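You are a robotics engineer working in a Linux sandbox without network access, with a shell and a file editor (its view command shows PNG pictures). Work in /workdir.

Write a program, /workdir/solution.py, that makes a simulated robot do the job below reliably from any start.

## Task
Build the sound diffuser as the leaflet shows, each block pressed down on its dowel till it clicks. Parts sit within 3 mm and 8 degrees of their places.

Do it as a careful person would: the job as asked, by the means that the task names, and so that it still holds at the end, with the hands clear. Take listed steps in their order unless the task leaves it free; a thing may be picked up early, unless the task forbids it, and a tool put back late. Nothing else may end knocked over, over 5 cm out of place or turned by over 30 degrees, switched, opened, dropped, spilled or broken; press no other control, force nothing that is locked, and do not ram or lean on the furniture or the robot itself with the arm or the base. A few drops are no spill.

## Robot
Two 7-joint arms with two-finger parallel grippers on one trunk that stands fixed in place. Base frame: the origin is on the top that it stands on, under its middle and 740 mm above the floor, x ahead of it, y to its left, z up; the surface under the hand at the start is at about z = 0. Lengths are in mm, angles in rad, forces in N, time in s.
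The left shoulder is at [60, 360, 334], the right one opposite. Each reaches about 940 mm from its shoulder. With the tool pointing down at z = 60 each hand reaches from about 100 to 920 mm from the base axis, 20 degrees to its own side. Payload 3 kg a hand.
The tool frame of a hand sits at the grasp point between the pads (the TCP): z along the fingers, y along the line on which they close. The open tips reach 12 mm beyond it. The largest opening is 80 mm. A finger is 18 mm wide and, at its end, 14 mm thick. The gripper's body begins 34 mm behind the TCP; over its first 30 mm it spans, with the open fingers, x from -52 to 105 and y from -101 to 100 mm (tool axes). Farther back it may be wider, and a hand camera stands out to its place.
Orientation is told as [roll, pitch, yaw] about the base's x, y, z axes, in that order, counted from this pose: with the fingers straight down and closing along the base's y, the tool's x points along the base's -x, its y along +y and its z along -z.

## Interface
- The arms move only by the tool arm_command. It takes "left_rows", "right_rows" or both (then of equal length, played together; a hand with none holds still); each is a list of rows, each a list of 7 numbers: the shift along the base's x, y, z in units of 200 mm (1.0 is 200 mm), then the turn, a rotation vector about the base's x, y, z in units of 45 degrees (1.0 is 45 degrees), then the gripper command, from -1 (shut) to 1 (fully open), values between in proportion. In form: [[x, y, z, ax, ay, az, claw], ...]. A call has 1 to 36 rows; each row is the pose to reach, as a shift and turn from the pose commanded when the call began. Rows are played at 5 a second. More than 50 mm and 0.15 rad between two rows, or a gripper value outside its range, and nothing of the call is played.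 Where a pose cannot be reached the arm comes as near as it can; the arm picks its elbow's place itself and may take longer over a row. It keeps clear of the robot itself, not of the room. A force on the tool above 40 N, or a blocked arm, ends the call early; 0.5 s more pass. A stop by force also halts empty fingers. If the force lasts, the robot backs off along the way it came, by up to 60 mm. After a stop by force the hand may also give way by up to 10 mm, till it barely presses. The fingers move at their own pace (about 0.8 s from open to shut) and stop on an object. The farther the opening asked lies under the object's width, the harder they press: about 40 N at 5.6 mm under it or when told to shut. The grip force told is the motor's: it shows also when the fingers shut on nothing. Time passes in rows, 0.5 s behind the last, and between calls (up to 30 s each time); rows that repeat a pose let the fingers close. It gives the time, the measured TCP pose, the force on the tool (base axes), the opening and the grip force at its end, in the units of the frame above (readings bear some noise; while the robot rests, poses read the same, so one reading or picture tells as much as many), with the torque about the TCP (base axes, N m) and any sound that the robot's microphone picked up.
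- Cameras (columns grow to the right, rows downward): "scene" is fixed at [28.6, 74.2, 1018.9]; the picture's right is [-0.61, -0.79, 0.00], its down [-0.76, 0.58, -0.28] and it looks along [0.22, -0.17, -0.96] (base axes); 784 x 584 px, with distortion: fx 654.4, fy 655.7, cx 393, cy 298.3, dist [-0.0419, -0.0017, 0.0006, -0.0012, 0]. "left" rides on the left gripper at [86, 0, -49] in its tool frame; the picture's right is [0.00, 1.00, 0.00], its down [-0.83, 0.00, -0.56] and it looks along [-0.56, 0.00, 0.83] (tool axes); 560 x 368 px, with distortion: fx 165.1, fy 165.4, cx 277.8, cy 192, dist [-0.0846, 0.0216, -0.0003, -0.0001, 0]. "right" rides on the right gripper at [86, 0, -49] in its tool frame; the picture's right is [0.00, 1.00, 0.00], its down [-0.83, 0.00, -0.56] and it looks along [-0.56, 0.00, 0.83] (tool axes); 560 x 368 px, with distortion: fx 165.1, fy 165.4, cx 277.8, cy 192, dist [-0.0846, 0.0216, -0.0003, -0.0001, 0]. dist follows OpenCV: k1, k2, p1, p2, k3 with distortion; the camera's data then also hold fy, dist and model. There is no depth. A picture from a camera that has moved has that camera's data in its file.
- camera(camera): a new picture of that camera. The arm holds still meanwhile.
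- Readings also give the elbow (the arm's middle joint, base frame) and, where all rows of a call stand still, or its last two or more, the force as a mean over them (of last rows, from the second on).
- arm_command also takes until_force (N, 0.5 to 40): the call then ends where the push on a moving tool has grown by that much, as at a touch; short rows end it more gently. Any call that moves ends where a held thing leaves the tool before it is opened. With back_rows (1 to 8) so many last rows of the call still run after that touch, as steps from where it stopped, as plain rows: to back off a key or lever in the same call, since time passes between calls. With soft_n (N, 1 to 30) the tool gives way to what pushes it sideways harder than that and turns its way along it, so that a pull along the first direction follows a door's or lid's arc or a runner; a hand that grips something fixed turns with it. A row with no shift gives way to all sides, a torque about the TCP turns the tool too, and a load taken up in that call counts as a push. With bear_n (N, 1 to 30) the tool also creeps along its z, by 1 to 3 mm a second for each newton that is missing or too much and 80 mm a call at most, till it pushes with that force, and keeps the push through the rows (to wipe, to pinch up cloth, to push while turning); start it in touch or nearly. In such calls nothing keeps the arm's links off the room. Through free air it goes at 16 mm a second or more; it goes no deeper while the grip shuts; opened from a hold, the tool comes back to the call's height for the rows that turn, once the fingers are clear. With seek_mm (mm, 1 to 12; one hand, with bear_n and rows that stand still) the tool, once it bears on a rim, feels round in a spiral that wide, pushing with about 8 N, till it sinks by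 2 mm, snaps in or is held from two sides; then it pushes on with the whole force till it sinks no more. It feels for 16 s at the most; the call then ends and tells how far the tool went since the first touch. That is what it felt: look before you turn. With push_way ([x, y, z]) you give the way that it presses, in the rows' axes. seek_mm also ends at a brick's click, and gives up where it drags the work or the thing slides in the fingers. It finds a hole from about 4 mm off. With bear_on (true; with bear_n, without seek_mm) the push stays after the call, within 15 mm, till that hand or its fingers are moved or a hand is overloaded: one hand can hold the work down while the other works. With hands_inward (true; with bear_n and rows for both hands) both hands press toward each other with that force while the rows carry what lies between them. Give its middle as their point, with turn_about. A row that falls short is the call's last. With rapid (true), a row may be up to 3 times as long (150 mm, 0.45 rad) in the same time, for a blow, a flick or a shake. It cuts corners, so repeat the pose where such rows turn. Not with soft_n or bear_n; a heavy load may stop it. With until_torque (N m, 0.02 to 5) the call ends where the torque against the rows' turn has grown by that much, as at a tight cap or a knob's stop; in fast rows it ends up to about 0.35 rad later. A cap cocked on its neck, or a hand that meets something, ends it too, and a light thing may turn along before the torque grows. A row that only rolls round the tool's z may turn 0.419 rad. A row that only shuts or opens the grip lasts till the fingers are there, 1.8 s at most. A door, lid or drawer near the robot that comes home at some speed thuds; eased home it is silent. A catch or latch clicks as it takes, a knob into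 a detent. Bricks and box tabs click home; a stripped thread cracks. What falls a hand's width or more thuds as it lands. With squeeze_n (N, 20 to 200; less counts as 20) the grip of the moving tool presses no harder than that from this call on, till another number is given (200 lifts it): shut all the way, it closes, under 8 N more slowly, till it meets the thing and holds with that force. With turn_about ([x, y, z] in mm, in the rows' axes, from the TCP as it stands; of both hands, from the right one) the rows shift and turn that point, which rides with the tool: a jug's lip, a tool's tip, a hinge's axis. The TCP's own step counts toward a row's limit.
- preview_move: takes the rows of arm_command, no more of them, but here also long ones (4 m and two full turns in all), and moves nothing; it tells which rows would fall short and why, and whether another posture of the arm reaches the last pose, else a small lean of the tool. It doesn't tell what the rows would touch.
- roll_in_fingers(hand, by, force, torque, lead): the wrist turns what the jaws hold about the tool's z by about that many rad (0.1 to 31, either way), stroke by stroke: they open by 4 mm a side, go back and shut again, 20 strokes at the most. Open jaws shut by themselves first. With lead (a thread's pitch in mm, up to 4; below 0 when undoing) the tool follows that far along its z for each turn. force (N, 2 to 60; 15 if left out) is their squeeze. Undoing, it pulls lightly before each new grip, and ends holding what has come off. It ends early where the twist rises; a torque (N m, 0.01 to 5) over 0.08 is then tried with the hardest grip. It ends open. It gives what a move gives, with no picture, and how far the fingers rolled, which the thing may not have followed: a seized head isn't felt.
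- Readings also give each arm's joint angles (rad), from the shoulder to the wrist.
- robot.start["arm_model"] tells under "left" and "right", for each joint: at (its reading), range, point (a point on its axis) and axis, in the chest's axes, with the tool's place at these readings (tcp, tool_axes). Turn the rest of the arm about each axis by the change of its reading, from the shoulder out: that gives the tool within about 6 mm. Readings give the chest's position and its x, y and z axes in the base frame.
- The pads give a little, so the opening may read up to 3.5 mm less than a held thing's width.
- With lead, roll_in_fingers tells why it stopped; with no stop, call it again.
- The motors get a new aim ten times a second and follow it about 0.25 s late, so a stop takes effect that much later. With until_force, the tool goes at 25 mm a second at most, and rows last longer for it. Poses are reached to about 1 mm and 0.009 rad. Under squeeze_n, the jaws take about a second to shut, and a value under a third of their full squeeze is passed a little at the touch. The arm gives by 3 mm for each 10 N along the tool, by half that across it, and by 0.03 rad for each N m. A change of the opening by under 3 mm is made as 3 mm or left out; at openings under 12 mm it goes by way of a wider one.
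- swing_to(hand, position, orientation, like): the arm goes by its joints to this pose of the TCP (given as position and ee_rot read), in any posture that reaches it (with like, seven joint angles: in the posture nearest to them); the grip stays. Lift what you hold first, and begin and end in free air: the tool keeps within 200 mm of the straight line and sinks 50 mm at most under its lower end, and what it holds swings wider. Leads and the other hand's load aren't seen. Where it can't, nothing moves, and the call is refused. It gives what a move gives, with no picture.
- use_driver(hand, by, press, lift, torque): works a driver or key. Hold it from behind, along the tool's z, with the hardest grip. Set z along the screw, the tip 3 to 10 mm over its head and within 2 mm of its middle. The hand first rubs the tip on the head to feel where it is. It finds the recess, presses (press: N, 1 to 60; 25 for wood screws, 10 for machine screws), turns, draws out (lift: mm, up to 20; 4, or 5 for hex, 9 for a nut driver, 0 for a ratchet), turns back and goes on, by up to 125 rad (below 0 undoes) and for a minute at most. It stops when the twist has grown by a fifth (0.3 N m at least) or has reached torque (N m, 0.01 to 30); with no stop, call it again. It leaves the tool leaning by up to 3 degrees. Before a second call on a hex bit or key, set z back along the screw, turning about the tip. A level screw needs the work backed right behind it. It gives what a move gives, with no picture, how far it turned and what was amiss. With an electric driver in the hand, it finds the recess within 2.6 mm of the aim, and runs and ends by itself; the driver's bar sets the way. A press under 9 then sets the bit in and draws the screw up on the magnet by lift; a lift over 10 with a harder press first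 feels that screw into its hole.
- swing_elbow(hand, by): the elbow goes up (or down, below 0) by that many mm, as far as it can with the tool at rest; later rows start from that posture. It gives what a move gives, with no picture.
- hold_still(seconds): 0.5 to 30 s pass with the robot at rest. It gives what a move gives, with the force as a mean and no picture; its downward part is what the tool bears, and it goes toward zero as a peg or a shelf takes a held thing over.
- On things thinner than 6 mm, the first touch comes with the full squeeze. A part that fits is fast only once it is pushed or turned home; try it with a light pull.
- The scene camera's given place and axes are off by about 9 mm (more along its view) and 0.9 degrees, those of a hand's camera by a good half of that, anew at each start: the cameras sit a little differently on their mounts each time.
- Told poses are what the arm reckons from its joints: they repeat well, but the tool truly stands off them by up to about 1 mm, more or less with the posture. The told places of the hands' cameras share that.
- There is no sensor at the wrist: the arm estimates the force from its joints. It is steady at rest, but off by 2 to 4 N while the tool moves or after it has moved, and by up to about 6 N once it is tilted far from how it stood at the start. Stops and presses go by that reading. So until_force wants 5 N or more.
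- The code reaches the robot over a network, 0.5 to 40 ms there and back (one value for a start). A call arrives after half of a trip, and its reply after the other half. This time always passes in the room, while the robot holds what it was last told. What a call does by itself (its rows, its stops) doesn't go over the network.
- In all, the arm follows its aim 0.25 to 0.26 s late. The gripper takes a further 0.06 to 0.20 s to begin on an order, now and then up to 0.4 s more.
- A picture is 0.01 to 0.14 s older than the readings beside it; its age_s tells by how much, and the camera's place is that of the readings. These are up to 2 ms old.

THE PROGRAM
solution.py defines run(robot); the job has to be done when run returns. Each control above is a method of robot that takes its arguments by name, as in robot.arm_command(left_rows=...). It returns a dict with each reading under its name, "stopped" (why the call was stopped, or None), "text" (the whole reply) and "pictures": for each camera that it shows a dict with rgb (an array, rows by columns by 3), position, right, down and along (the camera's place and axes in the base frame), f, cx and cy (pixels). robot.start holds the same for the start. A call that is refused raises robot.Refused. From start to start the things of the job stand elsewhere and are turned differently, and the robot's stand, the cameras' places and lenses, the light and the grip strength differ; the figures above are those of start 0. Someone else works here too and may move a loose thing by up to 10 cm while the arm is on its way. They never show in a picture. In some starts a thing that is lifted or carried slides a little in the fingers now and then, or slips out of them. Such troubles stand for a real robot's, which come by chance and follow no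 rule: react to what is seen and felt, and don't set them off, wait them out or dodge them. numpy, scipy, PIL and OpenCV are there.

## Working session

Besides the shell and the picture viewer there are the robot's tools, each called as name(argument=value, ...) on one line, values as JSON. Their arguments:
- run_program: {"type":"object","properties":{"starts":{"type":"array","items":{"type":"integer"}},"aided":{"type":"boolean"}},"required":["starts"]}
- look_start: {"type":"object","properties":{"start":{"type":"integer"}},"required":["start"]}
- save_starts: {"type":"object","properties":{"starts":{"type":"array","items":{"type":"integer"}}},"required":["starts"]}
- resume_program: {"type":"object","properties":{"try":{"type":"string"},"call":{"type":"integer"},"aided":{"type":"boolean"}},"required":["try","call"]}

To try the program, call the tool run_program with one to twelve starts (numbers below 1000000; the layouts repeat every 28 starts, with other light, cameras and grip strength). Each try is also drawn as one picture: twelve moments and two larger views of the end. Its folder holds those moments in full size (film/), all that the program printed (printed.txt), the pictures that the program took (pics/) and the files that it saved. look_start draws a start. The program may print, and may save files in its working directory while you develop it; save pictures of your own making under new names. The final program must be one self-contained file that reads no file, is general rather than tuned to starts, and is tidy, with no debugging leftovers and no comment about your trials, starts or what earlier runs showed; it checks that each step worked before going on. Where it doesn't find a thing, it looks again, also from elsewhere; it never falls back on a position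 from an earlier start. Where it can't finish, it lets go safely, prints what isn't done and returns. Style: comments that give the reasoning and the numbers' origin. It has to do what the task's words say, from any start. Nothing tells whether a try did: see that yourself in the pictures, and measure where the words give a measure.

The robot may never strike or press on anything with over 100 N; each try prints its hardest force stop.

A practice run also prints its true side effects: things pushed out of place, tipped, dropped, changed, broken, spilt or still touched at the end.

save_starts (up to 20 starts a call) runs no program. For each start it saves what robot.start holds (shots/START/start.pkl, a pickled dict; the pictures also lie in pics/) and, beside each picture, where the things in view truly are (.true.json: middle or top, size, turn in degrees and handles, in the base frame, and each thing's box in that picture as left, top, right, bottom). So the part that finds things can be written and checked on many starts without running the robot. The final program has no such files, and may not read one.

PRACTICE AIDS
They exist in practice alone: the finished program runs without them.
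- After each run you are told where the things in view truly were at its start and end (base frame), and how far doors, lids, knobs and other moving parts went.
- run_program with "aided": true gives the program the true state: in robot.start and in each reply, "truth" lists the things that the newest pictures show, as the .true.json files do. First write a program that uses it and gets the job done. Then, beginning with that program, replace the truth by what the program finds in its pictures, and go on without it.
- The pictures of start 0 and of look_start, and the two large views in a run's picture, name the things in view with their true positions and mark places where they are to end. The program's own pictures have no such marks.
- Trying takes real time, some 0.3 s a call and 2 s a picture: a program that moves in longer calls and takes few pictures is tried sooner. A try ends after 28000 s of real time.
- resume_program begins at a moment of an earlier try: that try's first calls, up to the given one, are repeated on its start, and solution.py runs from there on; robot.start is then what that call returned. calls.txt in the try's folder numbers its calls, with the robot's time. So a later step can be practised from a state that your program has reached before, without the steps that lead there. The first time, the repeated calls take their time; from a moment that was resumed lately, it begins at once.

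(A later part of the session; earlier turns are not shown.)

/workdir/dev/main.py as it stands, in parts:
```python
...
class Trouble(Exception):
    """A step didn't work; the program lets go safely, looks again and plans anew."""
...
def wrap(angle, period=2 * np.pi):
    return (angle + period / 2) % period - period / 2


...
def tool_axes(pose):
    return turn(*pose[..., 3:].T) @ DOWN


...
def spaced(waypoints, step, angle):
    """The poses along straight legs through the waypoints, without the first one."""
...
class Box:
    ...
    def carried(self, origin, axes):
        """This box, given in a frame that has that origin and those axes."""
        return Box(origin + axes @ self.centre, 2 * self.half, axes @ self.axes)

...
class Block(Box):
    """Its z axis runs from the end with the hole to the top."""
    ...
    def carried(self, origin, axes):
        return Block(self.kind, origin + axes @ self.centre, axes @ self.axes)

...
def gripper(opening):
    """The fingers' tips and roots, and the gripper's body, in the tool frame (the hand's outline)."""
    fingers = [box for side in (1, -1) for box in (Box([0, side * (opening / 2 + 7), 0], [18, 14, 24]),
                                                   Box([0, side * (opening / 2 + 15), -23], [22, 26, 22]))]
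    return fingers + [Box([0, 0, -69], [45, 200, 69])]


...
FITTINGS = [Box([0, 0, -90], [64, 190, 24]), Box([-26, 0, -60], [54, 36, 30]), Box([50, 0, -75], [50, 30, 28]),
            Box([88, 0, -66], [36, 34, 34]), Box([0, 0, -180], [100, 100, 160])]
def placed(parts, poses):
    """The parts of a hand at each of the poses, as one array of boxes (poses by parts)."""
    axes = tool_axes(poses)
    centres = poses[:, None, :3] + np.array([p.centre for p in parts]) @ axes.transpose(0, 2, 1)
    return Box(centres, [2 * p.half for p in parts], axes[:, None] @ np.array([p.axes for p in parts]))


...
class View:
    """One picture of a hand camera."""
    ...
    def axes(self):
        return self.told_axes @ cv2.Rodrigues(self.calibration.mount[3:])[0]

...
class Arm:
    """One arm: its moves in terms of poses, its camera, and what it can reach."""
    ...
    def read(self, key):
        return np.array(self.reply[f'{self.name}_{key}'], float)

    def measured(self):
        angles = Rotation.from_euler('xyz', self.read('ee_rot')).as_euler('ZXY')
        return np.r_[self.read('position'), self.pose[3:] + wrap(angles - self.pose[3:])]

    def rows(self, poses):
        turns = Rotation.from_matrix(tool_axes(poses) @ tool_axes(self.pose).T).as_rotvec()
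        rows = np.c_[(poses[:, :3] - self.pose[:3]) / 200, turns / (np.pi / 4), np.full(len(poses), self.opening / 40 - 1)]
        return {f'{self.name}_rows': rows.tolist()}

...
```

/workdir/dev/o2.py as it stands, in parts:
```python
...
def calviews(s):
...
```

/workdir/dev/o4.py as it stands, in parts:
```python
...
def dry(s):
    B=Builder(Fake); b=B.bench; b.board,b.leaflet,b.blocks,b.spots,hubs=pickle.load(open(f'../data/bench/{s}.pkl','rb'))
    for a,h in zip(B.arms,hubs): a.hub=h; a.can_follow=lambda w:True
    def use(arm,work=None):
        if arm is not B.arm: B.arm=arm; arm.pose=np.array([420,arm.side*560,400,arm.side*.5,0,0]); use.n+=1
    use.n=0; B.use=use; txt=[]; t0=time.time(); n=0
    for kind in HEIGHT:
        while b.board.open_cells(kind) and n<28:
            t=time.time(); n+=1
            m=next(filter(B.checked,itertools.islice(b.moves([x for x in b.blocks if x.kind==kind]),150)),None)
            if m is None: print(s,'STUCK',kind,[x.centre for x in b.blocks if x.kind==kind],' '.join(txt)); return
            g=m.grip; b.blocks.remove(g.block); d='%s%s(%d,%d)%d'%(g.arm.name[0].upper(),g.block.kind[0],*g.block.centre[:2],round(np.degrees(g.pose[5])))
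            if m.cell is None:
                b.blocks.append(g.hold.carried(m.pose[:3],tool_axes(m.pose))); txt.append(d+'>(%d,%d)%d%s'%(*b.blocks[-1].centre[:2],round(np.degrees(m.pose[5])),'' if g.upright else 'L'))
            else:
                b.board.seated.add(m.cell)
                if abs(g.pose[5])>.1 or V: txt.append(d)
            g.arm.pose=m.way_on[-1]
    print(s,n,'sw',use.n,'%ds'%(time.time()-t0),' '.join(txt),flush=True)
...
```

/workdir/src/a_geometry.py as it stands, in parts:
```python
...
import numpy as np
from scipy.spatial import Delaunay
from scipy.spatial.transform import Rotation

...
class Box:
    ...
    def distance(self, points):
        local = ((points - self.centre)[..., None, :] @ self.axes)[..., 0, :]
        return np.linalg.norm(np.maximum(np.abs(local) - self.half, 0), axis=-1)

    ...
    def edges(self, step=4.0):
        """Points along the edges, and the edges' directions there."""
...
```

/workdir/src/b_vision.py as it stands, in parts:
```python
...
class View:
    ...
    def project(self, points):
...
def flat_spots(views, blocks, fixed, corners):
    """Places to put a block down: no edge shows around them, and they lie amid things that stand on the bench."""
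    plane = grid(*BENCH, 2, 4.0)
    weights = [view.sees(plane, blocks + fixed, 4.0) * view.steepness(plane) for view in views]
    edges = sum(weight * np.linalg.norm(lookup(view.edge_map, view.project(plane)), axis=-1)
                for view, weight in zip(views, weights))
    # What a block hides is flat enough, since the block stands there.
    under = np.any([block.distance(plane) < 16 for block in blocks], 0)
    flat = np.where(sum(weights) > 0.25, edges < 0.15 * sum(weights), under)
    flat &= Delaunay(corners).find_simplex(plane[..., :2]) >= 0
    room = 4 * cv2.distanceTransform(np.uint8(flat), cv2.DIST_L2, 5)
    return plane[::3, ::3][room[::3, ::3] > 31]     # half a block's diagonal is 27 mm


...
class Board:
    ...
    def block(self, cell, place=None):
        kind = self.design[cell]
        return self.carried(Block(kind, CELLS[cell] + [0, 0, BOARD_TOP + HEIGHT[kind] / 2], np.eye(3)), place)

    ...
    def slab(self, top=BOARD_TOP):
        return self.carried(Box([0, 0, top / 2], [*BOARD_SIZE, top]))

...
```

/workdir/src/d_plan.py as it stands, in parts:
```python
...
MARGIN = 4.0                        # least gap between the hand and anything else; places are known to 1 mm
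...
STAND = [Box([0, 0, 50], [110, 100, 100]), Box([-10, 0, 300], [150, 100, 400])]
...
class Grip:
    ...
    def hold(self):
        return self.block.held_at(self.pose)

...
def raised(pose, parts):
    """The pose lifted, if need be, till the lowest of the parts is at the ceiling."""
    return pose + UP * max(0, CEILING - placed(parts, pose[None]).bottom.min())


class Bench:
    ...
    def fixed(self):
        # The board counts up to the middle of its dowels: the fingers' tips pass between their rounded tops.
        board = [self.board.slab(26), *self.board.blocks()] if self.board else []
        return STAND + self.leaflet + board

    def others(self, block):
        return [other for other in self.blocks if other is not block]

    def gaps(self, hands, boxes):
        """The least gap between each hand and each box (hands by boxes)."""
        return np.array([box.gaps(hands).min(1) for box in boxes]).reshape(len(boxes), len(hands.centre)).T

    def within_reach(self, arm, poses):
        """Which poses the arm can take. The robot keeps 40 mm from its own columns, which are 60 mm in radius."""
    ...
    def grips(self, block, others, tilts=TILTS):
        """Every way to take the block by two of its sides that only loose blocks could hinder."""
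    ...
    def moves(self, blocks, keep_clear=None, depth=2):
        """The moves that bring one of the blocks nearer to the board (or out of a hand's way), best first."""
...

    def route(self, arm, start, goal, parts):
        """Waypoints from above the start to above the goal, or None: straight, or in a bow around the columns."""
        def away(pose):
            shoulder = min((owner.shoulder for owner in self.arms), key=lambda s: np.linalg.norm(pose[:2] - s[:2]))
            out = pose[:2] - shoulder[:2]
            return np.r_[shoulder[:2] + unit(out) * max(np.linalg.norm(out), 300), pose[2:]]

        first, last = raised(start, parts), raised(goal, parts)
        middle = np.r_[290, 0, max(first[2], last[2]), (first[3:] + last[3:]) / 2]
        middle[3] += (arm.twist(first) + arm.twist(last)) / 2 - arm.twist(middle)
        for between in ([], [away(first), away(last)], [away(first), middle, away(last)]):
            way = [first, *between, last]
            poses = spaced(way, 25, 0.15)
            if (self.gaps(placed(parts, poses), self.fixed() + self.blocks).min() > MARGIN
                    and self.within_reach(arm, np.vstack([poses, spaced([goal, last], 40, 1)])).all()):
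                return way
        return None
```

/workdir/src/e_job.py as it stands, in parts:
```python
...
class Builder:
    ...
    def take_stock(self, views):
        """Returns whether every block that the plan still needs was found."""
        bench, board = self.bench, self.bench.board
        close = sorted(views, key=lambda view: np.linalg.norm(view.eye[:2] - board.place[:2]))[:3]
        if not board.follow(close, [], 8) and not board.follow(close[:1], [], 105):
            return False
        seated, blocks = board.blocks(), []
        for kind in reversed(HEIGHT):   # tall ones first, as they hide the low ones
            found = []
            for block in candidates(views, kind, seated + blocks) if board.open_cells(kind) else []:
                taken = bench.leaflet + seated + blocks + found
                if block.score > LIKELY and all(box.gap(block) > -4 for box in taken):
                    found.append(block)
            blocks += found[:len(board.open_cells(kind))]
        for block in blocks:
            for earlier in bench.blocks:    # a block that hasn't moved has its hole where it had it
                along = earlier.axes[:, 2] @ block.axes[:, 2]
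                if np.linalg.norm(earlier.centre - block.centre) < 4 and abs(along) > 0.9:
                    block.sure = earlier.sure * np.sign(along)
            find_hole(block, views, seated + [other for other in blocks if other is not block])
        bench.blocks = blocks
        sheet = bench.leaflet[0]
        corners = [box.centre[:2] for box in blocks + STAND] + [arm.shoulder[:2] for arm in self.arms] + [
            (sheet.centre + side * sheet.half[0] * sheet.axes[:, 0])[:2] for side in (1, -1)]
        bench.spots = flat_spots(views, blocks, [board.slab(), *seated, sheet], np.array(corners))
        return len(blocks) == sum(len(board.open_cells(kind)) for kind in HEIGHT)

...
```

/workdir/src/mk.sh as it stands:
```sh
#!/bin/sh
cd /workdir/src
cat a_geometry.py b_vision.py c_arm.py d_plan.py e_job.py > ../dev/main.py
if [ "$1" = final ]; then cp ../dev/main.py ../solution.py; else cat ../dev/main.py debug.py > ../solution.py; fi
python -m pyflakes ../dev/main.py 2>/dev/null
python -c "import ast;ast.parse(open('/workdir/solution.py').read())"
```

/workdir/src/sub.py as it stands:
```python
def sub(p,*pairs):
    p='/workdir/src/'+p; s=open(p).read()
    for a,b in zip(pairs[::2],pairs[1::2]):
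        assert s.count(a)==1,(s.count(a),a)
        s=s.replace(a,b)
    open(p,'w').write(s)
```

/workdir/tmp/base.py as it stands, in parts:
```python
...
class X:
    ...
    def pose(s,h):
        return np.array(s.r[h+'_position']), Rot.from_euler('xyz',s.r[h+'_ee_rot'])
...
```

```bash
cd /workdir/dev; python - <<'E'
s=open('o4.py').read()
s=s.replace("if m is None: print(","if m is None: pickle.dump((b.board,b.leaflet,b.blocks,b.spots,kind),open(f'../data/stuck{s}.pkl','wb')); print(").replace("' '.join(txt)); return","' '.join(txt),flush=True); return")
open('o4.py','w').write(s)
E
cat > o6.py <<'E'
from o1 import *
s=int(sys.argv[1])
B=Builder(Fake); b=B.bench; b.board,b.leaflet,b.blocks,b.spots,kind=pickle.load(open(f'../data/stuck{s}.pkl','rb'))
W=[x for x in b.blocks if x.kind==kind]
for x in W:
  seen=set(); print(x.centre,x.axes[:,2])
  for g in sorted(b.grips(x,b.others(x)),key=lambda g:len(g.blockers)):
    k=(g.arm.name,round(float(g.pose[3]),1),round(np.degrees(g.pose[5])),round(np.degrees(g.put_tilt)))
    if k in seen or len(seen)>7: continue
    seen.add(k); print('  ',k,tuple((o.kind[0],int(o.centre[0]),int(o.centre[1])) for o in g.blockers),'%.1f'%g.cost)
t=time.time()
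for m in itertools.islice(b.moves(W),10):
    g=m.grip; parts=gripper(38)+FITTINGS+[g.hold]; a,z=raised(g.pose,parts),raised(m.pose,parts); P=spaced([a,z],25,.15)
    print(g.arm.name,g.pose,m.pose,m.cell,b.route(g.arm,g.pose,m.pose,parts) is not None,b.route(g.arm,np.array([420,g.arm.side*560,400,g.arm.side*.5,0,0]),g.pose,gripper(80)+FITTINGS) is not None,b.gaps(placed(parts,P),b.fixed()+b.blocks).min(0)[:4],''.join(map(str,b.within_reach(g.arm,P).astype(int))),'%.0f'%(time.time()-t))
E
time (timeout 400 python o4.py 0 4 > /tmp/a & timeout 400 python o4.py 3 3 >/tmp/b; wait); for s in 0 4 3; do timeout 100 python o6.py $s; done
```

```text
[ 209.6 -400.9   28.5] [0. 0. 1.]
   ('left', -3.1, -15, -15) (('r', 284, -401),) 5.6
   ('right', 0.0, 45, 45) (('r', 284, -401),) 7.2
   ('left', -3.1, -30, -30) (('r', 284, -401),) 10.4
   ('right', 3.2, -40, -40) (('d', 360, -401), ('r', 284, -401)) 8.2
   ('right', 0.0, 50, 50) (('d', 359, -325), ('d', 360, -401), ('r', 284, -401)) 4.3
   ('right', 0.0, 55, 55) (('d', 359, -325), ('d', 360, -401), ('r', 284, -401)) 4.6
   ('right', 0.0, 60, 60) (('d', 359, -325), ('d', 360, -401), ('r', 284, -401)) 5.0
[ 92. 160.  25.] [-0. -0.  1.]
   ('right', 2.6, 0, 0) () 1.9
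   ('right', 4.2, 0, 0) () 2.7
   ('right', -0.5, 0, 0) () 3.1
   ('right', 1.0, 0, 0) () 3.5
   ('right', 2.6, -15, -15) () 4.6
   ('right', 2.6, -30, -30) () 5.6
   ('right', -0.5, 15, 15) () 5.8
   ('right', 2.6, -35, -35) () 6.0
right [ 92.  160.   43.9   2.6  -0.   -0. ] [283.  -71.8  63.9   1.5   0.    0. ] 7 False False [ 47.6  -9.9 182.1 109. ] 1111111111111 1
right [ 92.  160.   43.9   2.6  -0.   -0. ] [283.  -71.8  63.9   3.1   0.    0. ] 7 False False [ 49.   -7.3 184.2 109. ] 1111111111111 1
right [ 92.  160.   43.9   2.6  -0.   -0. ] [283.  -71.8  63.9  -0.    0.    0. ] 7 False False [ 44.9  -6.9 213.5 109. ] 111111111111111111 1
right [ 92.  160.   43.9   4.2  -0.    0. ] [283.  -71.8  63.9   3.1   0.    0. ] 7 True False [ 47.6  21.1 184.2 109. ] 1111111111111 1
right [ 92.  160.   43.9   4.2  -0.    0. ] [283.  -71.8  63.9   1.5   0.    0. ] 7 True False [ 44.9  20.7 182.1 109. ] 111111111111111111 1
right [ 92.  160.   43.9   4.2  -0.    0. ] [283.  -71.8  63.9  -0.    0.    0. ] 7 True False [ 46.1  20.1 213.5 109. ] 11111111111111111111111111111 1
right [ 92.  160.   43.9  -0.5   0.    0. ] [283.  -71.8  63.9  -0.    0.   -0. ] 7 False False [ 49.   -7.3 213.5 109. ] 1111111111111 1
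right [ 92.  160.   43.9  -0.5   0.    0. ] [283.  -71.8  63.9   1.5   0.   -0. ] 7 False False [ 54.1  -7.2 182.1 109. ] 11111111111111 1
right [ 92.  160.   43.9  -0.5   0.    0. ] [283.  -71.8  63.9   3.1   0.   -0. ] 7 False False [ 52.8 -13.8 184.2 109. ] 1111111111111111111111111 1
right [ 92.  160.   49.9   2.6  -0.   -0. ] [283.  -71.8  69.9   1.5   0.    0. ] 7 False False [ 47.6  -9.9 185.1 109. ] 1111111111111 1
[116.2 196.3  13.7] [ 0. -0.  1.]
   ('right', 2.1, 0, 0) () 4.4
   ('right', 2.1, -15, -15) () 6.5
   ('right', 2.1, -30, -30) () 10.3
   ('left', -1.1, 45, 45) (('h', 61, 89),) 8.5
   ('left', -1.1, 50, 50) (('h', 61, 89),) 8.8
   ('left', -1.1, 55, 55) (('h', 61, 89),) 10.8
right [116.2 196.3  26.1   2.1   0.   -0. ] [342.6 -74.2  44.9   1.6   0.   -0. ] 2 True False [ 71.9  24.9  99.  109. ] 111111111111111 0
right [116.2 196.3  26.1   2.1   0.   -0. ] [342.6 -74.2  44.9   3.2   0.   -0. ] 2 True False [ 71.9  21.8 101.4 109. ] 111111111111111 0
right [116.2 196.3  26.1   2.1   0.   -0. ] [342.6 -74.2  44.9   0.    0.   -0. ] 2 True False [ 74.1  24.2 138.9 109. ] 111111111111111 0
right [120.5 188.4  26.1   2.1   0.   -0. ] [342.8 -83.2  44.9   1.6   0.   -0. ] 2 True False [ 71.9  24.5  99.4 109. ] 111111111111111 0
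right [120.5 188.4  26.1   2.1   0.   -0. ] [351.6 -74.   44.9   3.2   0.   -0. ] 2 True False [ 71.9  22.4  93.7 109. ] 11111111111111 1
right [120.5 188.4  26.1   2.1   0.   -0. ] [333.6 -74.4  44.9   0.    0.   -0. ] 2 True False [ 71.9  22.9 138.9 109. ] 11111111111111 1
right [116.2 196.3  26.1   2.1   0.   -0. ] [342.6 -74.2  44.9   1.6   0.   -0. ] 2 True False [ 71.9  24.9  99.  109. ] 111111111111111 1
right [116.2 196.3  26.1   2.1   0.   -0. ] [342.6 -74.2  44.9   3.2   0.   -0. ] 2 True False [ 71.9  21.8 101.4 109. ] 111111111111111 1
right [116.2 196.3  26.1   2.1   0.   -0. ] [342.6 -74.2  44.9   0.    0.   -0. ] 2 True False [ 74.1  24.2 138.9 109. ] 111111111111111 1
right [116.6 195.6  26.    2.1   0.   -0.3] [342.6 -74.9  44.8   1.6   0.   -0.3] 2 True False [ 68.5  23.7  98.  109. ] 111111111111111 1
[ 46.3 144.7  19. ] [ 0.4  0.9 -0. ]
   ('right', 4.3, 0, 0) () 2.7
   ('right', 4.3, -15, -15) () 6.2
   ('right', 2.8, 50, 50) () 7.9
   ('right', 2.8, 45, 45) () 8.2
   ('right', 2.8, 55, 55) () 9.1
   ('right', 2.8, 30, 30) () 9.2
   ('right', 2.8, 60, 60) () 10.5
real	3m58.070s
user	7m30.232s
sys	0m0.110s
```

```bash
cd /workdir/src; python - <<'E'
from sub import sub
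s=open('d_plan.py').read()
a=s.index("    def route(self")
s=s[:a]+'''    def route(self, arm, start, goal, parts):
        """Waypoints from above the start to above the goal, or None: straight, or in a bow ahead of the robot."""
        first, last = raised(start, parts), raised(goal, parts)
        for leave, enter in ((0, 0), (0, 270), (270, 0), (270, 270), (0, 370), (370, 0), (370, 270), (270, 370), (370, 370)):
            bow = [np.r_[x, pose[1:]] for x, pose in ((leave, first), (enter, last)) if x > max(pose[0], 0)]
            if len(bow) < (leave > 0) + (enter > 0):
                continue
            poses = spaced([first, *bow, last], 25, 0.15)
            if (self.gaps(placed(parts, poses), self.fixed() + self.blocks).min() > MARGIN
                    and self.within_reach(arm, poses).all()):
                return [first, *bow, last]
        return None


'''
open('d_plan.py','w').write(s)
sub('a_geometry.py',"from scipy.spatial import Delaunay\n","")
sub('b_vision.py','''    under = np.any([block.distance(plane) < 16 for block in blocks], 0)
    flat = np.where(sum(weights) > 0.25, edges < 0.15 * sum(weights), under)
    flat &= Delaunay(corners).find_simplex(plane[..., :2]) >= 0
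''','''    under = np.any([np.zeros(edges.shape)] + [block.distance(plane) < 13 for block in blocks if block.bottom < 7], 0)
    flat = under | (sum(weights) > 0.1) & (edges < 0.18 * sum(weights))
    flat &= ((plane[..., :2] > corners.min(0) - 35) & (plane[..., :2] < corners.max(0) + 35)).all(-1)
''',"    # What a block hides is flat enough, since the block stands there.\n","    # Under a block it is flat, as the block stands there; and the edge of its shadow doesn't count.\n")
E
./mk.sh; cd ../dev; cat > o7.py <<'E'
from o2 import *
for s in map(int,sys.argv[1:]):
    B,views,place=calviews(s); b=B.bench; b.board,b.leaflet,b.blocks,b.spots,hubs=pickle.load(open(f'../data/bench/{s}.pkl','rb'))
    sheet=b.leaflet[0]
    corners = [box.centre[:2] for box in b.blocks + STAND] + [arm.shoulder[:2] for arm in B.arms] + [sheet.centre[:2]]
    b.spots=flat_spots(views,b.blocks,[b.board.slab(),sheet],np.array(corners))
    pickle.dump((b.board,b.leaflet,b.blocks,b.spots,hubs),open(f'../data/bench/{s}.pkl','wb'))
    v=views[1]; im=cv2.resize(v.rgb,None,fx=2,fy=2)[...,::-1].clip(0,255).astype(np.uint8).copy()
    for u in v.project(b.spots)*2: cv2.circle(im,tuple(u.astype(int).tolist()),2,(255,0,255),-1)
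    cv2.imwrite(f'../data/bench/{s}.png',im[50:600,100:1020])
E
(python o7.py $(seq 0 13) & python o7.py $(seq 14 27); wait); cd ../data/bench; python ../../tmp/sheet.py 2 0.85 0.png 11.png 22.png 25.png
```

```text
(no output)
```

View /workdir/tmp/a.png

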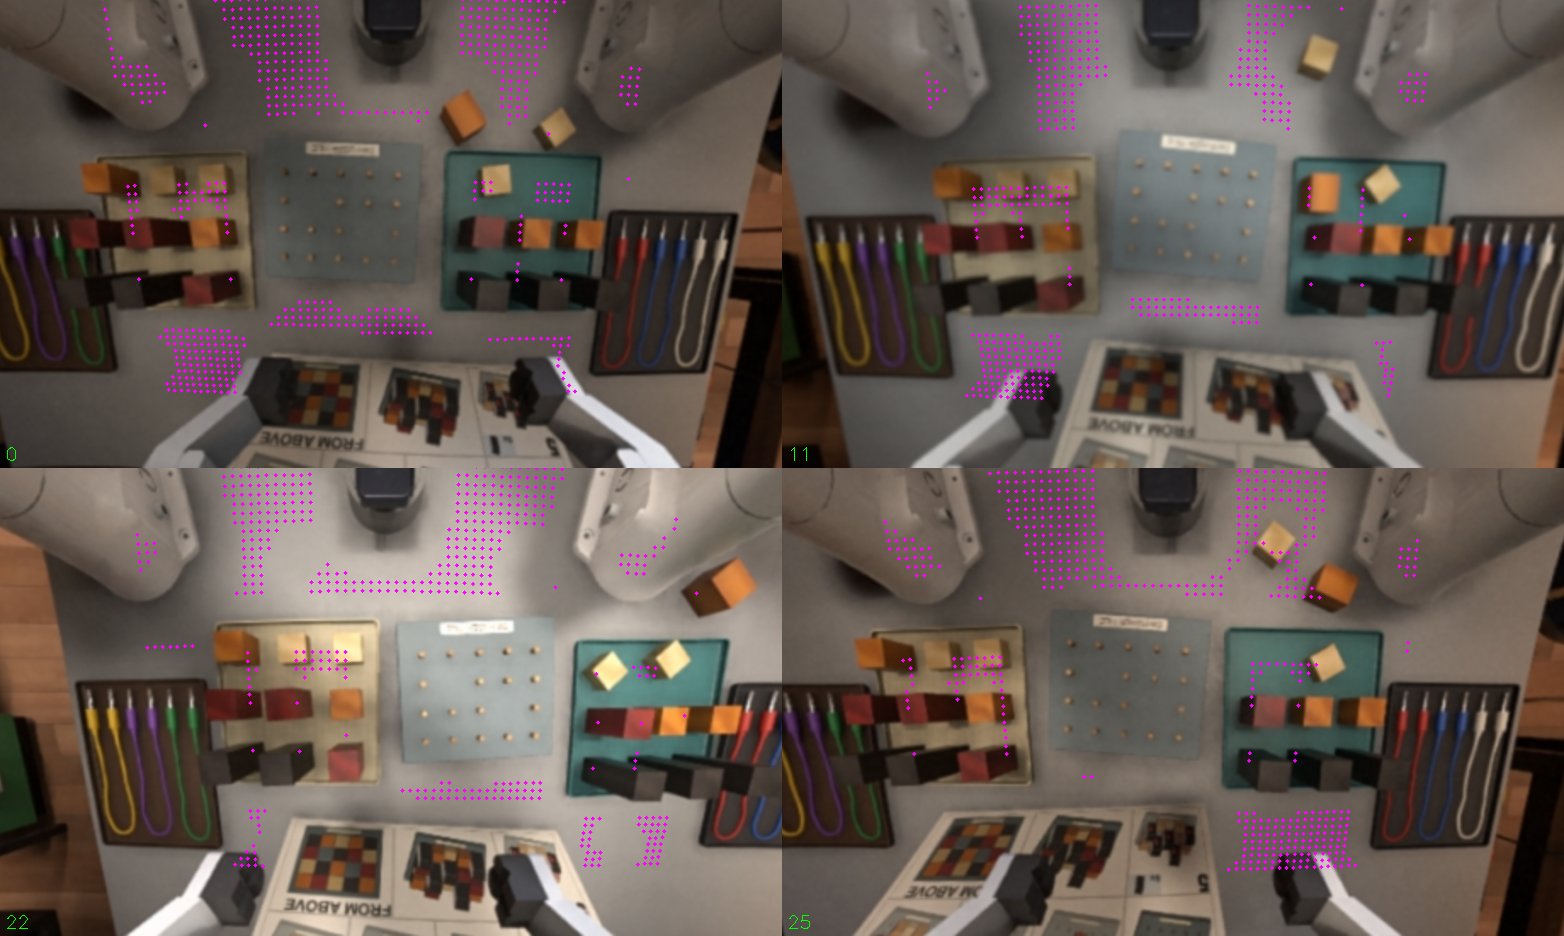

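```bash
cd /workdir/src; python - <<'E'
from sub import sub
sub('e_job.py','''        corners = [box.centre[:2] for box in blocks + STAND] + [arm.shoulder[:2] for arm in self.arms] + [
            (sheet.centre + side * sheet.half[0] * sheet.axes[:, 0])[:2] for side in (1, -1)]
        bench.spots = flat_spots(views, blocks, [board.slab(), *seated, sheet], np.array(corners))
''','''        columns = np.array([arm.shoulder[:2] for arm in self.arms])
        spots = flat_spots(views, blocks, [board.slab(), *seated, sheet], np.array([*columns, *(box.centre[:2] for box in blocks + [sheet])]))
        bench.spots = spots[np.linalg.norm(spots[:, None, :2] - columns, axis=-1).min(1) > 190]
''')
E
cat > debug.py <<'E'


# ======== development logging
import pickle as _pk, time as _tm, copy as _cp, sys as _sys, traceback as _tb
np.set_printoptions(precision=2, suppress=True, linewidth=200)
_LOG, _PICS, _B = open('trace.txt', 'w'), [], [None]
def _p(*a): print(*a, file=_LOG, flush=True)
def _wrap(cls, name, after):
    f = getattr(cls, name)
    def g(self, *a, **k):
        t = _tm.process_time(); r = f(self, *a, **k); after(self, r, _tm.process_time() - t, *a, **k); return r
    setattr(cls, name, g)
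def _play(s, r, t, poses, **k):
    extra = [l for l in s.reply['text'].split('\n') if l.startswith('heard') or 'reach' in l or 'went since' in l]
    _p('   %6.1f %s' % (s.reply['time'], s.name[0]), len(poses), poses[-1], k or '', 'err', (s.measured() - poses[-1])[:3], 'F', s.read('contact_force'), 'w', s.read('gripper_width'), (s.reply['stopped'] or '')[:90], extra or '')
_wrap(Arm, 'play', _play)
_wrap(Arm, 'swing', lambda s, r, t, a: _p('   swing', s.name, a, s.read('joint angles'), s.reply['stopped']))
def _look(s):
    r = s.robot.camera(camera=s.name); picture = r['pictures'][s.name]; pose = s.measured(); b = _B[0]
    _PICS.append(dict(pic=picture, pose=pose, width=float(s.read('gripper_width')), arm=s.name, cal=s.calibration, truth=r.get('truth'), by=_sys._getframe(1).f_code.co_name, up=_sys._getframe(2).f_code.co_name,
                      board=_cp.deepcopy(b.bench.board), blocks=_cp.deepcopy(b.bench.blocks), hold=_cp.deepcopy(b.hold), leaflet=b.bench.leaflet, spots=b.bench.spots, time=s.reply['time']))
    _p('   pic', len(_PICS) - 1, _PICS[-1]['by'])
    return View(picture, s.calibration, [part.carried(pose[:3], tool_axes(pose)) for part in gripper(s.read('gripper_width'))])
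Arm.look = _look
def _can(s, waypoints):
    t = s.robot.preview_move(**s.rows(spaced([s.pose, *waypoints], 200, 0.8)[:36]))['text']
    if not t.startswith('every'): _p('   PREVIEW', s.name, np.array(waypoints).round(2).tolist(), t[:200])
    return t.startswith('every row is in reach')
Arm.can_follow = _can
_follow = follow
def follow(block, view, others):
    r = _follow(block, view, others); _p('  follow', r.kind, r.centre, 'd', r.centre - block.centre, 'score %.2f sure %.1f' % (r.score, r.sure)); return r
_held = Block.held_at
def _hold(s, r, t): _p('  hold', s.hold.centre, 'pitch %.2f' % np.degrees(wrap(np.arctan2(*s.hold.axes[[0, 2], int(np.abs(s.hold.axes[1]).argmin())]), np.pi / 2)), 'score %.2f' % _last[0])
_last = [0]; _refine = refine
def refine(*a, **k):
    r = _refine(*a, **k); _last[0] = r.score; return r
_wrap(Builder, 'check_hold', _hold)
_wrap(Board, 'follow', lambda s, r, t, *a: _p('  board', s.place * [1, 1, 57.3], r, '%.1fs' % t))
_wrap(Builder, 'is_seated', lambda s, r, t, c, v: _p('  seated', c, r, '%.2f' % _last[0]))
_wrap(Builder, 'take_stock', lambda s, r, t, v: _p('STOCK', r, len(v), '%.0fs' % t, ' '.join('%s(%d,%d,%d)%s%.2f/%.1f' % (b.kind[0], *b.centre, '' if b.axes[2, 2] > .9 else 'L' if b.axes[2, 2] > -.9 else 'U', b.score, b.sure) for b in s.bench.blocks)))
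_pick = Builder.pick; _T = [0]
def _pk2(s, m):
    g = m.grip; _p('MOVE', g.arm.name, g.block.kind, g.block.centre, g.pose, g.opening, '->', m.cell, m.pose, 'cost %.1f' % g.cost, 'cpu %.0f' % _tm.process_time()); return _pick(s, m)
Builder.pick = _pk2
_init = Builder.__init__
def _i(s, r): _B[0] = s; _init(s, r)
Builder.__init__ = _i
_ti = Trouble.__init__
def _t(s, *a): _p('TROUBLE', *a); _ti(s, *a)
Trouble.__init__ = _t
_run = run
def run(robot):
    try: _run(robot)
    finally: _pk.dump(_flat(_PICS), open('pics.pkl', 'wb'))
def _flat(o):
    if isinstance(o, (Box, Board, Calibration)): return {'__': type(o).__name__, **_flat(vars(o))}
    if isinstance(o, dict): return {k: _flat(v) for k, v in o.items()}
    if isinstance(o, list): return [_flat(v) for v in o]
    return o
E
./mk.sh
```

```text
(no output)
```

run_program(starts=[0], aided=true)

```text
start 0: the program ran to its end; ended at 1148 s after 610 calls; force stops 0; side effects: df block03 is still touched; picture: runs/016_start0/film.png
truly, at the start (base frame, mm): diffuser backboard middle [256.0, -71.0, 17.0], turned -92.0 degrees; pale wooden block middle [137.0, 233.0, 13.0], turned 128.0 degrees; pale wooden block middle [210.0, -250.0, 17.0], turned -87.0 degrees; pale wooden block middle [212.0, 146.0, 17.0], turned -82.0 degrees; pale wooden block middle [210.0, -325.0, 17.0], turned -88.0 degrees; honey wooden block middle [210.0, -400.0, 29.0], turned -89.0 degrees; honey wooden block middle [130.0, 98.0, 19.0], turned -147.0 degrees; honey wooden block middle [285.0, -250.0, 29.0], turned -86.0 degrees; honey wooden block middle [285.0, 270.0, 29.0], turned -92.0 degrees; honey wooden block middle [285.0, 195.0, 29.0], turned -92.0 degrees; red wooden block middle [285.0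, -325.0, 42.0], turned -86.0 degrees; red wooden block middle [285.0, 120.0, 42.0], turned -93.0 degrees; red wooden block middle [285.0, -400.0, 42.0], turned -89.0 degrees; red wooden block middle [360.0, -250.0, 42.0], turned -88.0 degrees; dark wooden block middle [360.0, 270.0, 54.0], turned -94.0 degrees; dark wooden block middle [360.0, -325.0, 54.0], turned -87.0 degrees
truly, at the end (base frame, mm): diffuser backboard middle [254.0, -59.0, 17.0], turned -93.0 degrees; pale wooden block middle [320.0, -63.0, 33.0], turned -94.0 degrees; pale wooden block middle [277.0, -138.0, 33.0], turned 179.0 degrees; pale wooden block middle [247.0, 20.0, 33.0], turned -93.0 degrees; pale wooden block middle [248.0, -308.0, 147.0], turned 0.0 degrees; honey wooden block middle [210.0, 148.0, 29.0], turned -90.0 degrees; honey wooden block middle [130.0, 98.0, 19.0], turned -147.0 degrees; honey wooden block middle [440.0, 281.0, 25.0], turned 120.0 degrees; honey wooden block middle [282.0, 269.0, 29.0], turned -91.0 degrees; honey wooden block middle [283.0, 194.0, 29.0], turned -91.0 degrees; red wooden block middle [548.0, 316.0, 38.0], turned -150.0 degrees; red wooden block middle [464.0, -284.0, 38.0], turned -90.0 degrees; red wooden block middle [547.0, -342.0, 38.0], turned -30.0 degrees; red wooden block middle [212.0, 233.0, 42.0], turned -30.0 degrees; dark wooden block middle [357.0, 270.0, 54.0], turned -93.0 degrees; dark wooden block middle [104.0, 171.0, 50.0], turned 150.0 degrees
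a pale block has its hole at the other end; looking again
a pale block has its hole at the other end; looking again
the left hand stopped on its way (stopped in row 28 (left hand): the arm was blocked (arm near the other arm); the commanded pose is now the measured one); looking again
a pale block has its hole at the other end; looking again
a pale block has its hole at the other end; looking again
a pale block has its hole at the other end; looking again
a pale block has its hole at the other end; looking again
the right hand stopped on its way (stopped in row 4 (right hand): the held thing left the tool; the commanded pose is now the measured one); looking again
a pale block is no longer where it was; looking again
the right hand stopped on its way (stopped in row 4 (right hand): the held thing left the tool; the commanded pose is now the measured one); looking again
a pale block found no flat place to stand; looking again
a pale block found no flat place to stand; looking again
the pale block in the fingers cannot be made out; looking again
the pale block in the fingers cannot be made out; looking again
the pale block in the fingers cannot be made out; looking again
the pale block in the fingers cannot be made out; looking again
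the pale block in the fingers cannot be made out; looking again
Stopping: the pale blocks could not all be put on.
the pale block in the fingers cannot be made out
the pale block in the fingers cannot be made out
the pale block in the fingers cannot be made out
Not done: honey block in row 1, column 1, dark block in row 1, column 2, red block in row 1, column 4, honey block in row 1, column 5, red block in row 2, column 1, honey block in row 2, column 3, dark block in row 2, column 4, red block in row 3, column 2, dark block in row 3, column 3, red block in row 3, column 5, dark block in row 4, column 1, honey block in row 4, column 2, pale block in row 4, column 3, honey block in row 4, column 4, dark block in row 4, column 5
```

```bash
cd /workdir/runs/016_start0; ls; grep -n -m1 STOCK trace.txt; sed -n '/STOCK/,$p' trace.txt | cut -c1-250 | head -75
```

```text
calls.txt
film
film.png
pics
pics.pkl
printed.txt
solution.py
trace.txt
38:STOCK True 14 14s d(360,-325,52)0.74/3.2 d(360,194,53)0.72/4.0 d(360,119,53)0.71/6.3 d(360,-401,52)0.65/1.8 d(360,269,53)0.61/2.8 r(285,-325,40)0.81/4.2 r(360,-250,41)0.79/5.0 r(285,119,41)0.74/7.8 r(285,-400,40)0.65/1.4 h(129,97,19)L0.80/0.9 h(285,-250,29)0.79/3.8 h(209,-400,27)0.75/1.7 h(285,270,28)0.75/2.2 h(285,194,28)0.73/4.8 p(210,-325,16)0.80/4.1 p(137,232,12)0.78/2.6 p(210,-250,16)0.75/6.0 p(212,145,15)0.70/5.8
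STOCK True 14 14s d(360,-325,52)0.74/3.2 d(360,194,53)0.72/4.0 d(360,119,53)0.71/6.3 d(360,-401,52)0.65/1.8 d(360,269,53)0.61/2.8 r(285,-325,40)0.81/4.2 r(360,-250,41)0.79/5.0 r(285,119,41)0.74/7.8 r(285,-400,40)0.65/1.4 h(129,97,19)L0.80/0.9 h(285,-
    101.6 l 19 [420.  560.  400.    0.5   0.    0. ]  err [-0.3  1.2  0.1] F [-2.   2.2 -0.7] w 80.1  
    105.9 r 15 [ 420.  -560.   400.    -0.5    0.     0. ]  err [ 0.2 -1.4 -0.5] F [-1.6  1.5  0. ] w 80.1  
   swing right [ 0.63  0.   -2.2   1.9   0.    1.24  0.  ] [ 0.48  0.   -2.05  1.9   0.    1.24  0.  ] None
   PREVIEW left [[420.0, 560.0, 400.0, 0.5, 0.0, 0.0], [210.04, -250.48, 147.0, -3.1, 0.0, 0.0], [210.04, -250.48, 28.53, -3.1, 0.0, 0.0], [210.04, -250.48, 159.9, -3.1, 0.0, 0.0], [279.96, -149.56, 159.9, -3.18, 0.0, 0.0], [279.96, -149.56, 44.9, -3
   PREVIEW left [[420.0, 560.0, 400.0, 0.5, 0.0, 0.0], [210.04, -250.48, 147.0, -3.1, 0.0, 0.0], [210.04, -250.48, 28.53, -3.1, 0.0, 0.0], [210.04, -250.48, 159.9, -3.1, 0.0, 0.0]] left hand would fall short: row 6, 7, 8 (row 6: the arm would meet th
    113.3 l 3 [420.  560.  400.    0.5   0.    0. ]  err [-0.8  0.8  0.8] F [-0.7  1.6  0.1] w 80.1  
   swing left [-2.18  0.    0.61  1.9   0.    1.24  0.  ] [-1.98  0.    0.41  1.9  -0.    1.24  0.  ] None
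    120.2 r 15 [ 420.  -560.   400.    -0.5    0.     0. ]  err [-0.2 -1.1 -0.2] F [ 0.9 -0.6  0.6] w 80.1  
   PREVIEW right [[420.0, -560.0, 400.0, -0.5, 0.0, 0.0], [211.46, 145.65, 148.92, 3.27, -0.0, 0.26], [211.46, 145.65, 28.12, 3.27, -0.0, 0.26], [211.46, 145.65, 159.8, 3.27, -0.0, 0.26], [246.52, 7.91, 159.8, 3.1, 0.0, 0.26], [246.52, 7.91, 44.8, 3.
   PREVIEW right [[420.0, -560.0, 400.0, -0.5, 0.0, 0.0], [211.46, 145.65, 148.92, 3.27, -0.0, 0.26], [211.46, 145.65, 28.12, 3.27, -0.0, 0.26], [211.46, 145.65, 159.8, 3.27, -0.0, 0.26]] right hand would fall short: row 5, 6, 7, 8 (row 5: the arm wo
   PREVIEW right [[420.0, -560.0, 400.0, -0.5, 0.0, 0.0], [211.46, 145.65, 148.92, 0.13, 0.0, -0.26], [211.46, 145.65, 28.12, 0.13, 0.0, -0.26], [211.46, 145.65, 159.8, 0.13, 0.0, -0.26], [247.24, 7.13, 159.8, 1.53, 0.0, -0.26], [247.24, 7.13, 44.8, 
   PREVIEW right [[420.0, -560.0, 400.0, -0.5, 0.0, 0.0], [211.46, 145.65, 148.92, 0.13, 0.0, -0.26], [211.46, 145.65, 28.12, 0.13, 0.0, -0.26], [211.46, 145.65, 159.8, 0.13, 0.0, -0.26]] right hand would fall short: row 4, 5, 6, 7 (row 4: the arm wo
    122.8 r 3 [ 420.  -560.   400.    -0.5    0.     0. ]  err [ 0.5  0.1 -0.2] F [0.  0.6 0.3] w 80.1  
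   swing right [ 0.6   0.   -2.18  1.9   0.    1.24  0.  ] [ 0.56  0.   -2.13  1.9   0.    1.24  0.  ] None
    129.2 l 15 [420.  560.  400.    0.5   0.    0. ]  err [ 0.2 -0.5 -0.3] F [-2.8  0.3 -2.4] w 80.1  
MOVE left pale [ 210.04 -250.48   16.13] [ 219.03 -250.11   28.53    0.04   -0.     -0.  ] 54.0 -> 9 [ 279.6  -158.55   44.9    -1.61    0.     -0.  ] cost 6.4 cpu 28
    136.8 l 24 [ 219.03 -250.11  147.      0.04   -0.     -0.  ]  err [-0.73  0.21 -0.3 ] F [-1.5  2.2 -0.2] w 53.9  
   pic 14 pick
  follow pale [ 211.2  -250.16   16.13] d [1.16 0.31 0.  ] score 0.78 sure 6.0
    137.7 l 1 [ 220.19 -249.7   147.      0.05   -0.      0.  ]  err [ 0.51 -0.3  -0.3 ] F [-2.  -0.6 -0.7] w 53.9  
    142.2 l 20 [ 220.19 -249.7    50.63    0.05   -0.      0.  ] {'until_force': 10} err [ 0.01 -0.1  -0.53] F [-3.4  2.  -1. ] w 53.9  
   pic 15 pick
  follow pale [ 211.65 -250.13   16.55] d [0.45 0.03 0.42] score 0.67 sure 7.0
    143.0 l 1 [ 220.64 -249.72   50.63    0.05   -0.     -0.  ]  err [ 0.06 -0.78  0.17] F [-2.8  1.2 -1. ] w 53.9  
    144.5 l 5 [ 220.64 -249.72   28.95    0.05   -0.     -0.  ] {'until_force': 10} err [-0.04  0.02  0.15] F [-1.1  0.5  0.5] w 53.9  
   pic 16 pick
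  follow pale [ 211.44 -250.16   16.94] d [-0.21 -0.03  0.39] score 0.56 sure 8.0
    145.6 l 1 [ 220.64 -249.72   28.95    0.05   -0.     -0.  ]  err [ 0.06 -0.18  0.15] F [-1.1  0.1  0.6] w 37.4  
    149.7 l 18 [ 279.6  -158.55  159.9    -1.61    0.     -0.  ]  err [ 0.3  -0.05 -0.2 ] F [-1.3  1.2 -1.6] w 37.4  
   pic 17 check_hold
  hold [ 9.36 -0.03 12.23] pitch -0.02 score 0.43
  board [255.88 -70.37  -2.14] True 0.0s
    150.6 l 1 [ 279.14 -158.66  159.9    -1.61   -0.      0.  ]  err [ 0.66 -0.04 -0.3 ] F [-1.9  0.7 -1.7] w 37.4  
    155.1 l 20 [ 279.14 -158.66   63.73   -1.61   -0.      0.  ] {'until_force': 10} err [ 0.16  0.06 -0.63] F [-3.6  1.4 -1.5] w 37.4  
   pic 18 check_hold
  hold [ 9.34 -0.06 12.05] pitch -0.02 score 0.42
  board [255.36 -70.3   -2.1 ] True 0.0s
    155.9 l 1 [ 278.7  -158.56   63.54   -1.61   -0.      0.  ]  err [ 0.7  -0.04 -0.24] F [-3.4  0.9 -0.7] w 37.4  
    157.9 l 10 [ 278.7  -158.56   40.54   -1.61   -0.      0.  ] {'until_force': 12} err [ 0.3  -0.94 15.36] F [-0.9 -0.4 -2.1] w 37.4 stopped in row 7 (left hand): the force on the tool changed by as much as was asked; the c 
    164.7 l 3 [ 278.7  -158.56   55.88   -1.61   -0.      0.  ] {'bear_n': 16, 'seek_mm': 3, 'push_way': [0, 0, -1]} err [-2.1   0.66 -9.58] F [-1.6  1.4  1.9] w 37.4 stopped in row 3 (left hand): it sank and bears again, or is held from two sides; t
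    166.4 l 7 [ 276.6  -157.9    32.3    -1.59    0.      0.  ] {'until_force': 22} err [ 0.3 -0.5 13.9] F [-3.1  1.6  4.2] w 37.4 stopped in row 6 (left hand): the force on the tool changed by as much as was asked; the c 
    168.4 l 7 [ 276.6  -157.9    32.2    -1.59    0.      0.  ] {'until_force': 30} err [ 0.   0.1 12.9] F [-2.5  0.8  0.5] w 37.4 stopped in row 7 (left hand): the force on the tool changed by as much as was asked; the c ['heard: snap']
    170.2 l 1 [ 276.6  -157.9    45.1    -1.59    0.      0.  ]  err [ 0.   0.1 -0.1] F [-0.7  0.9  0. ] w 42.2  
    171.3 l 3 [ 276.6  -157.9   147.13   -1.59    0.      0.  ]  err [ 0.   -0.1  -0.13] F [-2.  -1.   0.1] w 42.2  
   pic 19 insert
  board [254.27 -68.09  -2.75] True 0.0s
  seated 9 True 0.57
    178.2 l 22 [420.  560.  400.    0.5   0.    0. ]  err [-0.5  0.5 -0.3] F [-2.5 -0.9 -0.8] w 80.1  
   swing left [-2.16  0.    0.59  1.9   0.    1.24  0.  ] [-1.88  0.    0.31  1.9   0.    1.24 -0.  ] None
    185.1 r 15 [ 420.  -560.   400.    -0.5    0.     0. ]  err [ 0.3  0.1 -0.6] F [-0.3  0.7 -0.3] w 80.1  
   PREVIEW right [[420.0, -560.0, 400.0, -0.5, 0.0, 0.0], [203.28, 144.55, 147.0, 0.13, 0.0, -0.0], [203.28, 144.55, 28.22, 0.13, 0.0, -0.0], [203.28, 144.55, 159.9, 0.13, 0.0, -0.0], [245.09, 1.43, 159.9, 1.52, 0.0, -0.0], [245.09, 1.43, 44.9, 1.52,
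   PREVIEW right [[420.0, -560.0, 400.0, -0.5, 0.0, 0.0], [203.28, 144.55, 147.0, 0.13, 0.0, -0.0], [203.28, 144.55, 28.22, 0.13, 0.0, -0.0], [203.28, 144.55, 159.9, 0.13, 0.0, -0.0]] right hand would fall short: row 5 (row 5: the arm would meet the 
   PREVIEW right [[420.0, -560.0, 400.0, -0.5, 0.0, 0.0], [270.0, 232.08, 148.92, 2.23, 0.0, -0.26], [137.58, 232.08, 148.92, 2.23, 0.0, -0.26], [137.58, 232.08, 24.79, 2.23, 0.0, -0.26], [137.58, 232.08, 159.8, 2.23, 0.0, -0.26], [245.48, 9.67, 159.
   PREVIEW right [[420.0, -560.0, 400.0, -0.5, 0.0, 0.0], [270.0, 232.08, 148.92, 2.23, 0.0, -0.26], [137.58, 232.08, 148.92, 2.23, 0.0, -0.26], [137.58, 232.08, 24.79, 2.23, 0.0, -0.26], [137.58, 232.08, 159.8, 2.23, 0.0, -0.26], [319.65, -71.98, 15
   PREVIEW right [[420.0, -560.0, 400.0, -0.5, 0.0, 0.0], [270.0, 232.08, 148.92, 2.23, 0.0, -0.26], [137.58, 232.08, 148.92, 2.23, 0.0, -0.26], [137.58, 232.08, 24.79, 2.23, 0.0, -0.26], [137.58, 232.08, 159.8, 2.23, 0.0, -0.26], [203.57, -65.65, 15
   PREVIEW right [[420.0, -560.0, 400.0, -0.5, 0.0, 0.0], [270.0, 224.96, 148.92, 2.23, 0.0, -0.26], [143.08, 224.96, 148.92, 2.23, 0.0, -0.26], [143.08, 224.96, 24.79, 2.23, 0.0, -0.26], [143.08, 224.96, 159.8, 2.23, 0.0, -0.26], [329.43, -71.69, 15
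   PREVIEW right [[420.0, -560.0, 400.0, -0.5, 0.0, 0.0], [270.0, 224.96, 148.92, 2.23, 0.0, -0.26], [143.08, 224.96, 148.92, 2.23, 0.0, -0.26], [143.08, 224.96, 24.79, 2.23, 0.0, -0.26], [143.08, 224.96, 159.8, 2.23, 0.0, -0.26], [203.29, -55.88, 15
   PREVIEW right [[420.0, -560.0, 400.0, -0.5, 0.0, 0.0], [219.68, 146.75, 149.89, 3.27, -0.0, 0.52], [219.68, 146.75, 27.83, 3.27, -0.0, 0.52], [219.68, 146.75, 159.51, 3.27, -0.0, 0.52], [456.45, -332.0, 159.51, 0.0, 0.0, 0.52], [456.45, -332.0, 24
   PREVIEW right [[420.0, -560.0, 400.0, -0.5, 0.0, 0.0], [219.68, 146.75, 149.89, 3.27, -0.0, 0.52], [219.68, 146.75, 27.83, 3.27, -0.0, 0.52], [219.68, 146.75, 159.51, 3.27, -0.0, 0.52]] right hand would fall short: row 5, 6, 7, 8 (row 5: the arm w
    190.4 r 3 [ 420.  -560.   400.    -0.5    0.     0. ]  err [-1.1  0.  -0.3] F [1.5 1.8 0. ] w 80.1  
   swing right [-1.7   0.    0.13  1.9   0.    1.24  0.  ] [-1.3   0.   -0.27  1.9   0.    1.24 -0.  ] None
    200.6 l 15 [420.  560.  400.    0.5   0.    0. ]  err [ 0.2  0.6 -0.1] F [-1.7  1.2 -1.3] w 80.1  
   PREVIEW left [[420.0, 560.0, 400.0, 0.5, 0.0, 0.0], [270.0, 231.05, 149.85, -0.91, -0.0, 0.79], [138.37, 231.05, 149.85, -0.91, -0.0, 0.79], [138.37, 231.05, 24.04, -0.91, -0.0, 0.79], [138.37, 231.05, 159.05, -0.91, -0.0, 0.79], [545.95, -308.0, 
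   PREVIEW left [[420.0, 560.0, 400.0, 0.5, 0.0, 0.0], [270.0, 231.05, 149.85, -0.91, -0.0, 0.79], [138.37, 231.05, 149.85, -0.91, -0.0, 0.79], [138.37, 231.05, 24.04, -0.91, -0.0, 0.79], [138.37, 231.05, 159.05, -0.91, -0.0, 0.79], [534.97, -366.22,
MOVE left pale [137.12 232.67  12.49] [138.37 231.05  24.04  -0.91  -0.     0.79] 46.0 -> None [549.03 317.78  24.05   1.05   0.     0.79] cost 13.9 cpu 36
    209.0 l 20 [138.37 231.05 149.85  -0.91  -0.     0.79]  err [ 1.13 -0.25  0.35] F [-1.6  1.7  0.2] w 46.0  
   pic 20 pick
  follow pale [137.56 231.56  12.43] d [ 0.44 -1.11 -0.06] score 0.80 sure 2.6
    209.8 l 1 [138.84 229.95 149.85  -0.9   -0.     0.79]  err [ 0.86 -0.15  0.25] F [-0.5  1.9  1.4] w 46.0  
    214.5 l 21 [138.84 229.95  49.78  -0.9   -0.     0.79] {'until_force': 10} err [ 0.86 -0.45  0.12] F [-2.1  0.1 -0.6] w 46.0  
   pic 21 pick
  follow pale [137.46 231.93  12.33] d [-0.1   0.38 -0.1 ] score 0.70 sure 1.7
TROUBLE a pale block has its hole at the other end
    215.9 l 3 [138.84 229.95 149.85  -0.9   -0.     0.79]  err [ 1.46 -0.25 -0.15] F [-0.6  2.9 -1.1] w 46.0  
```

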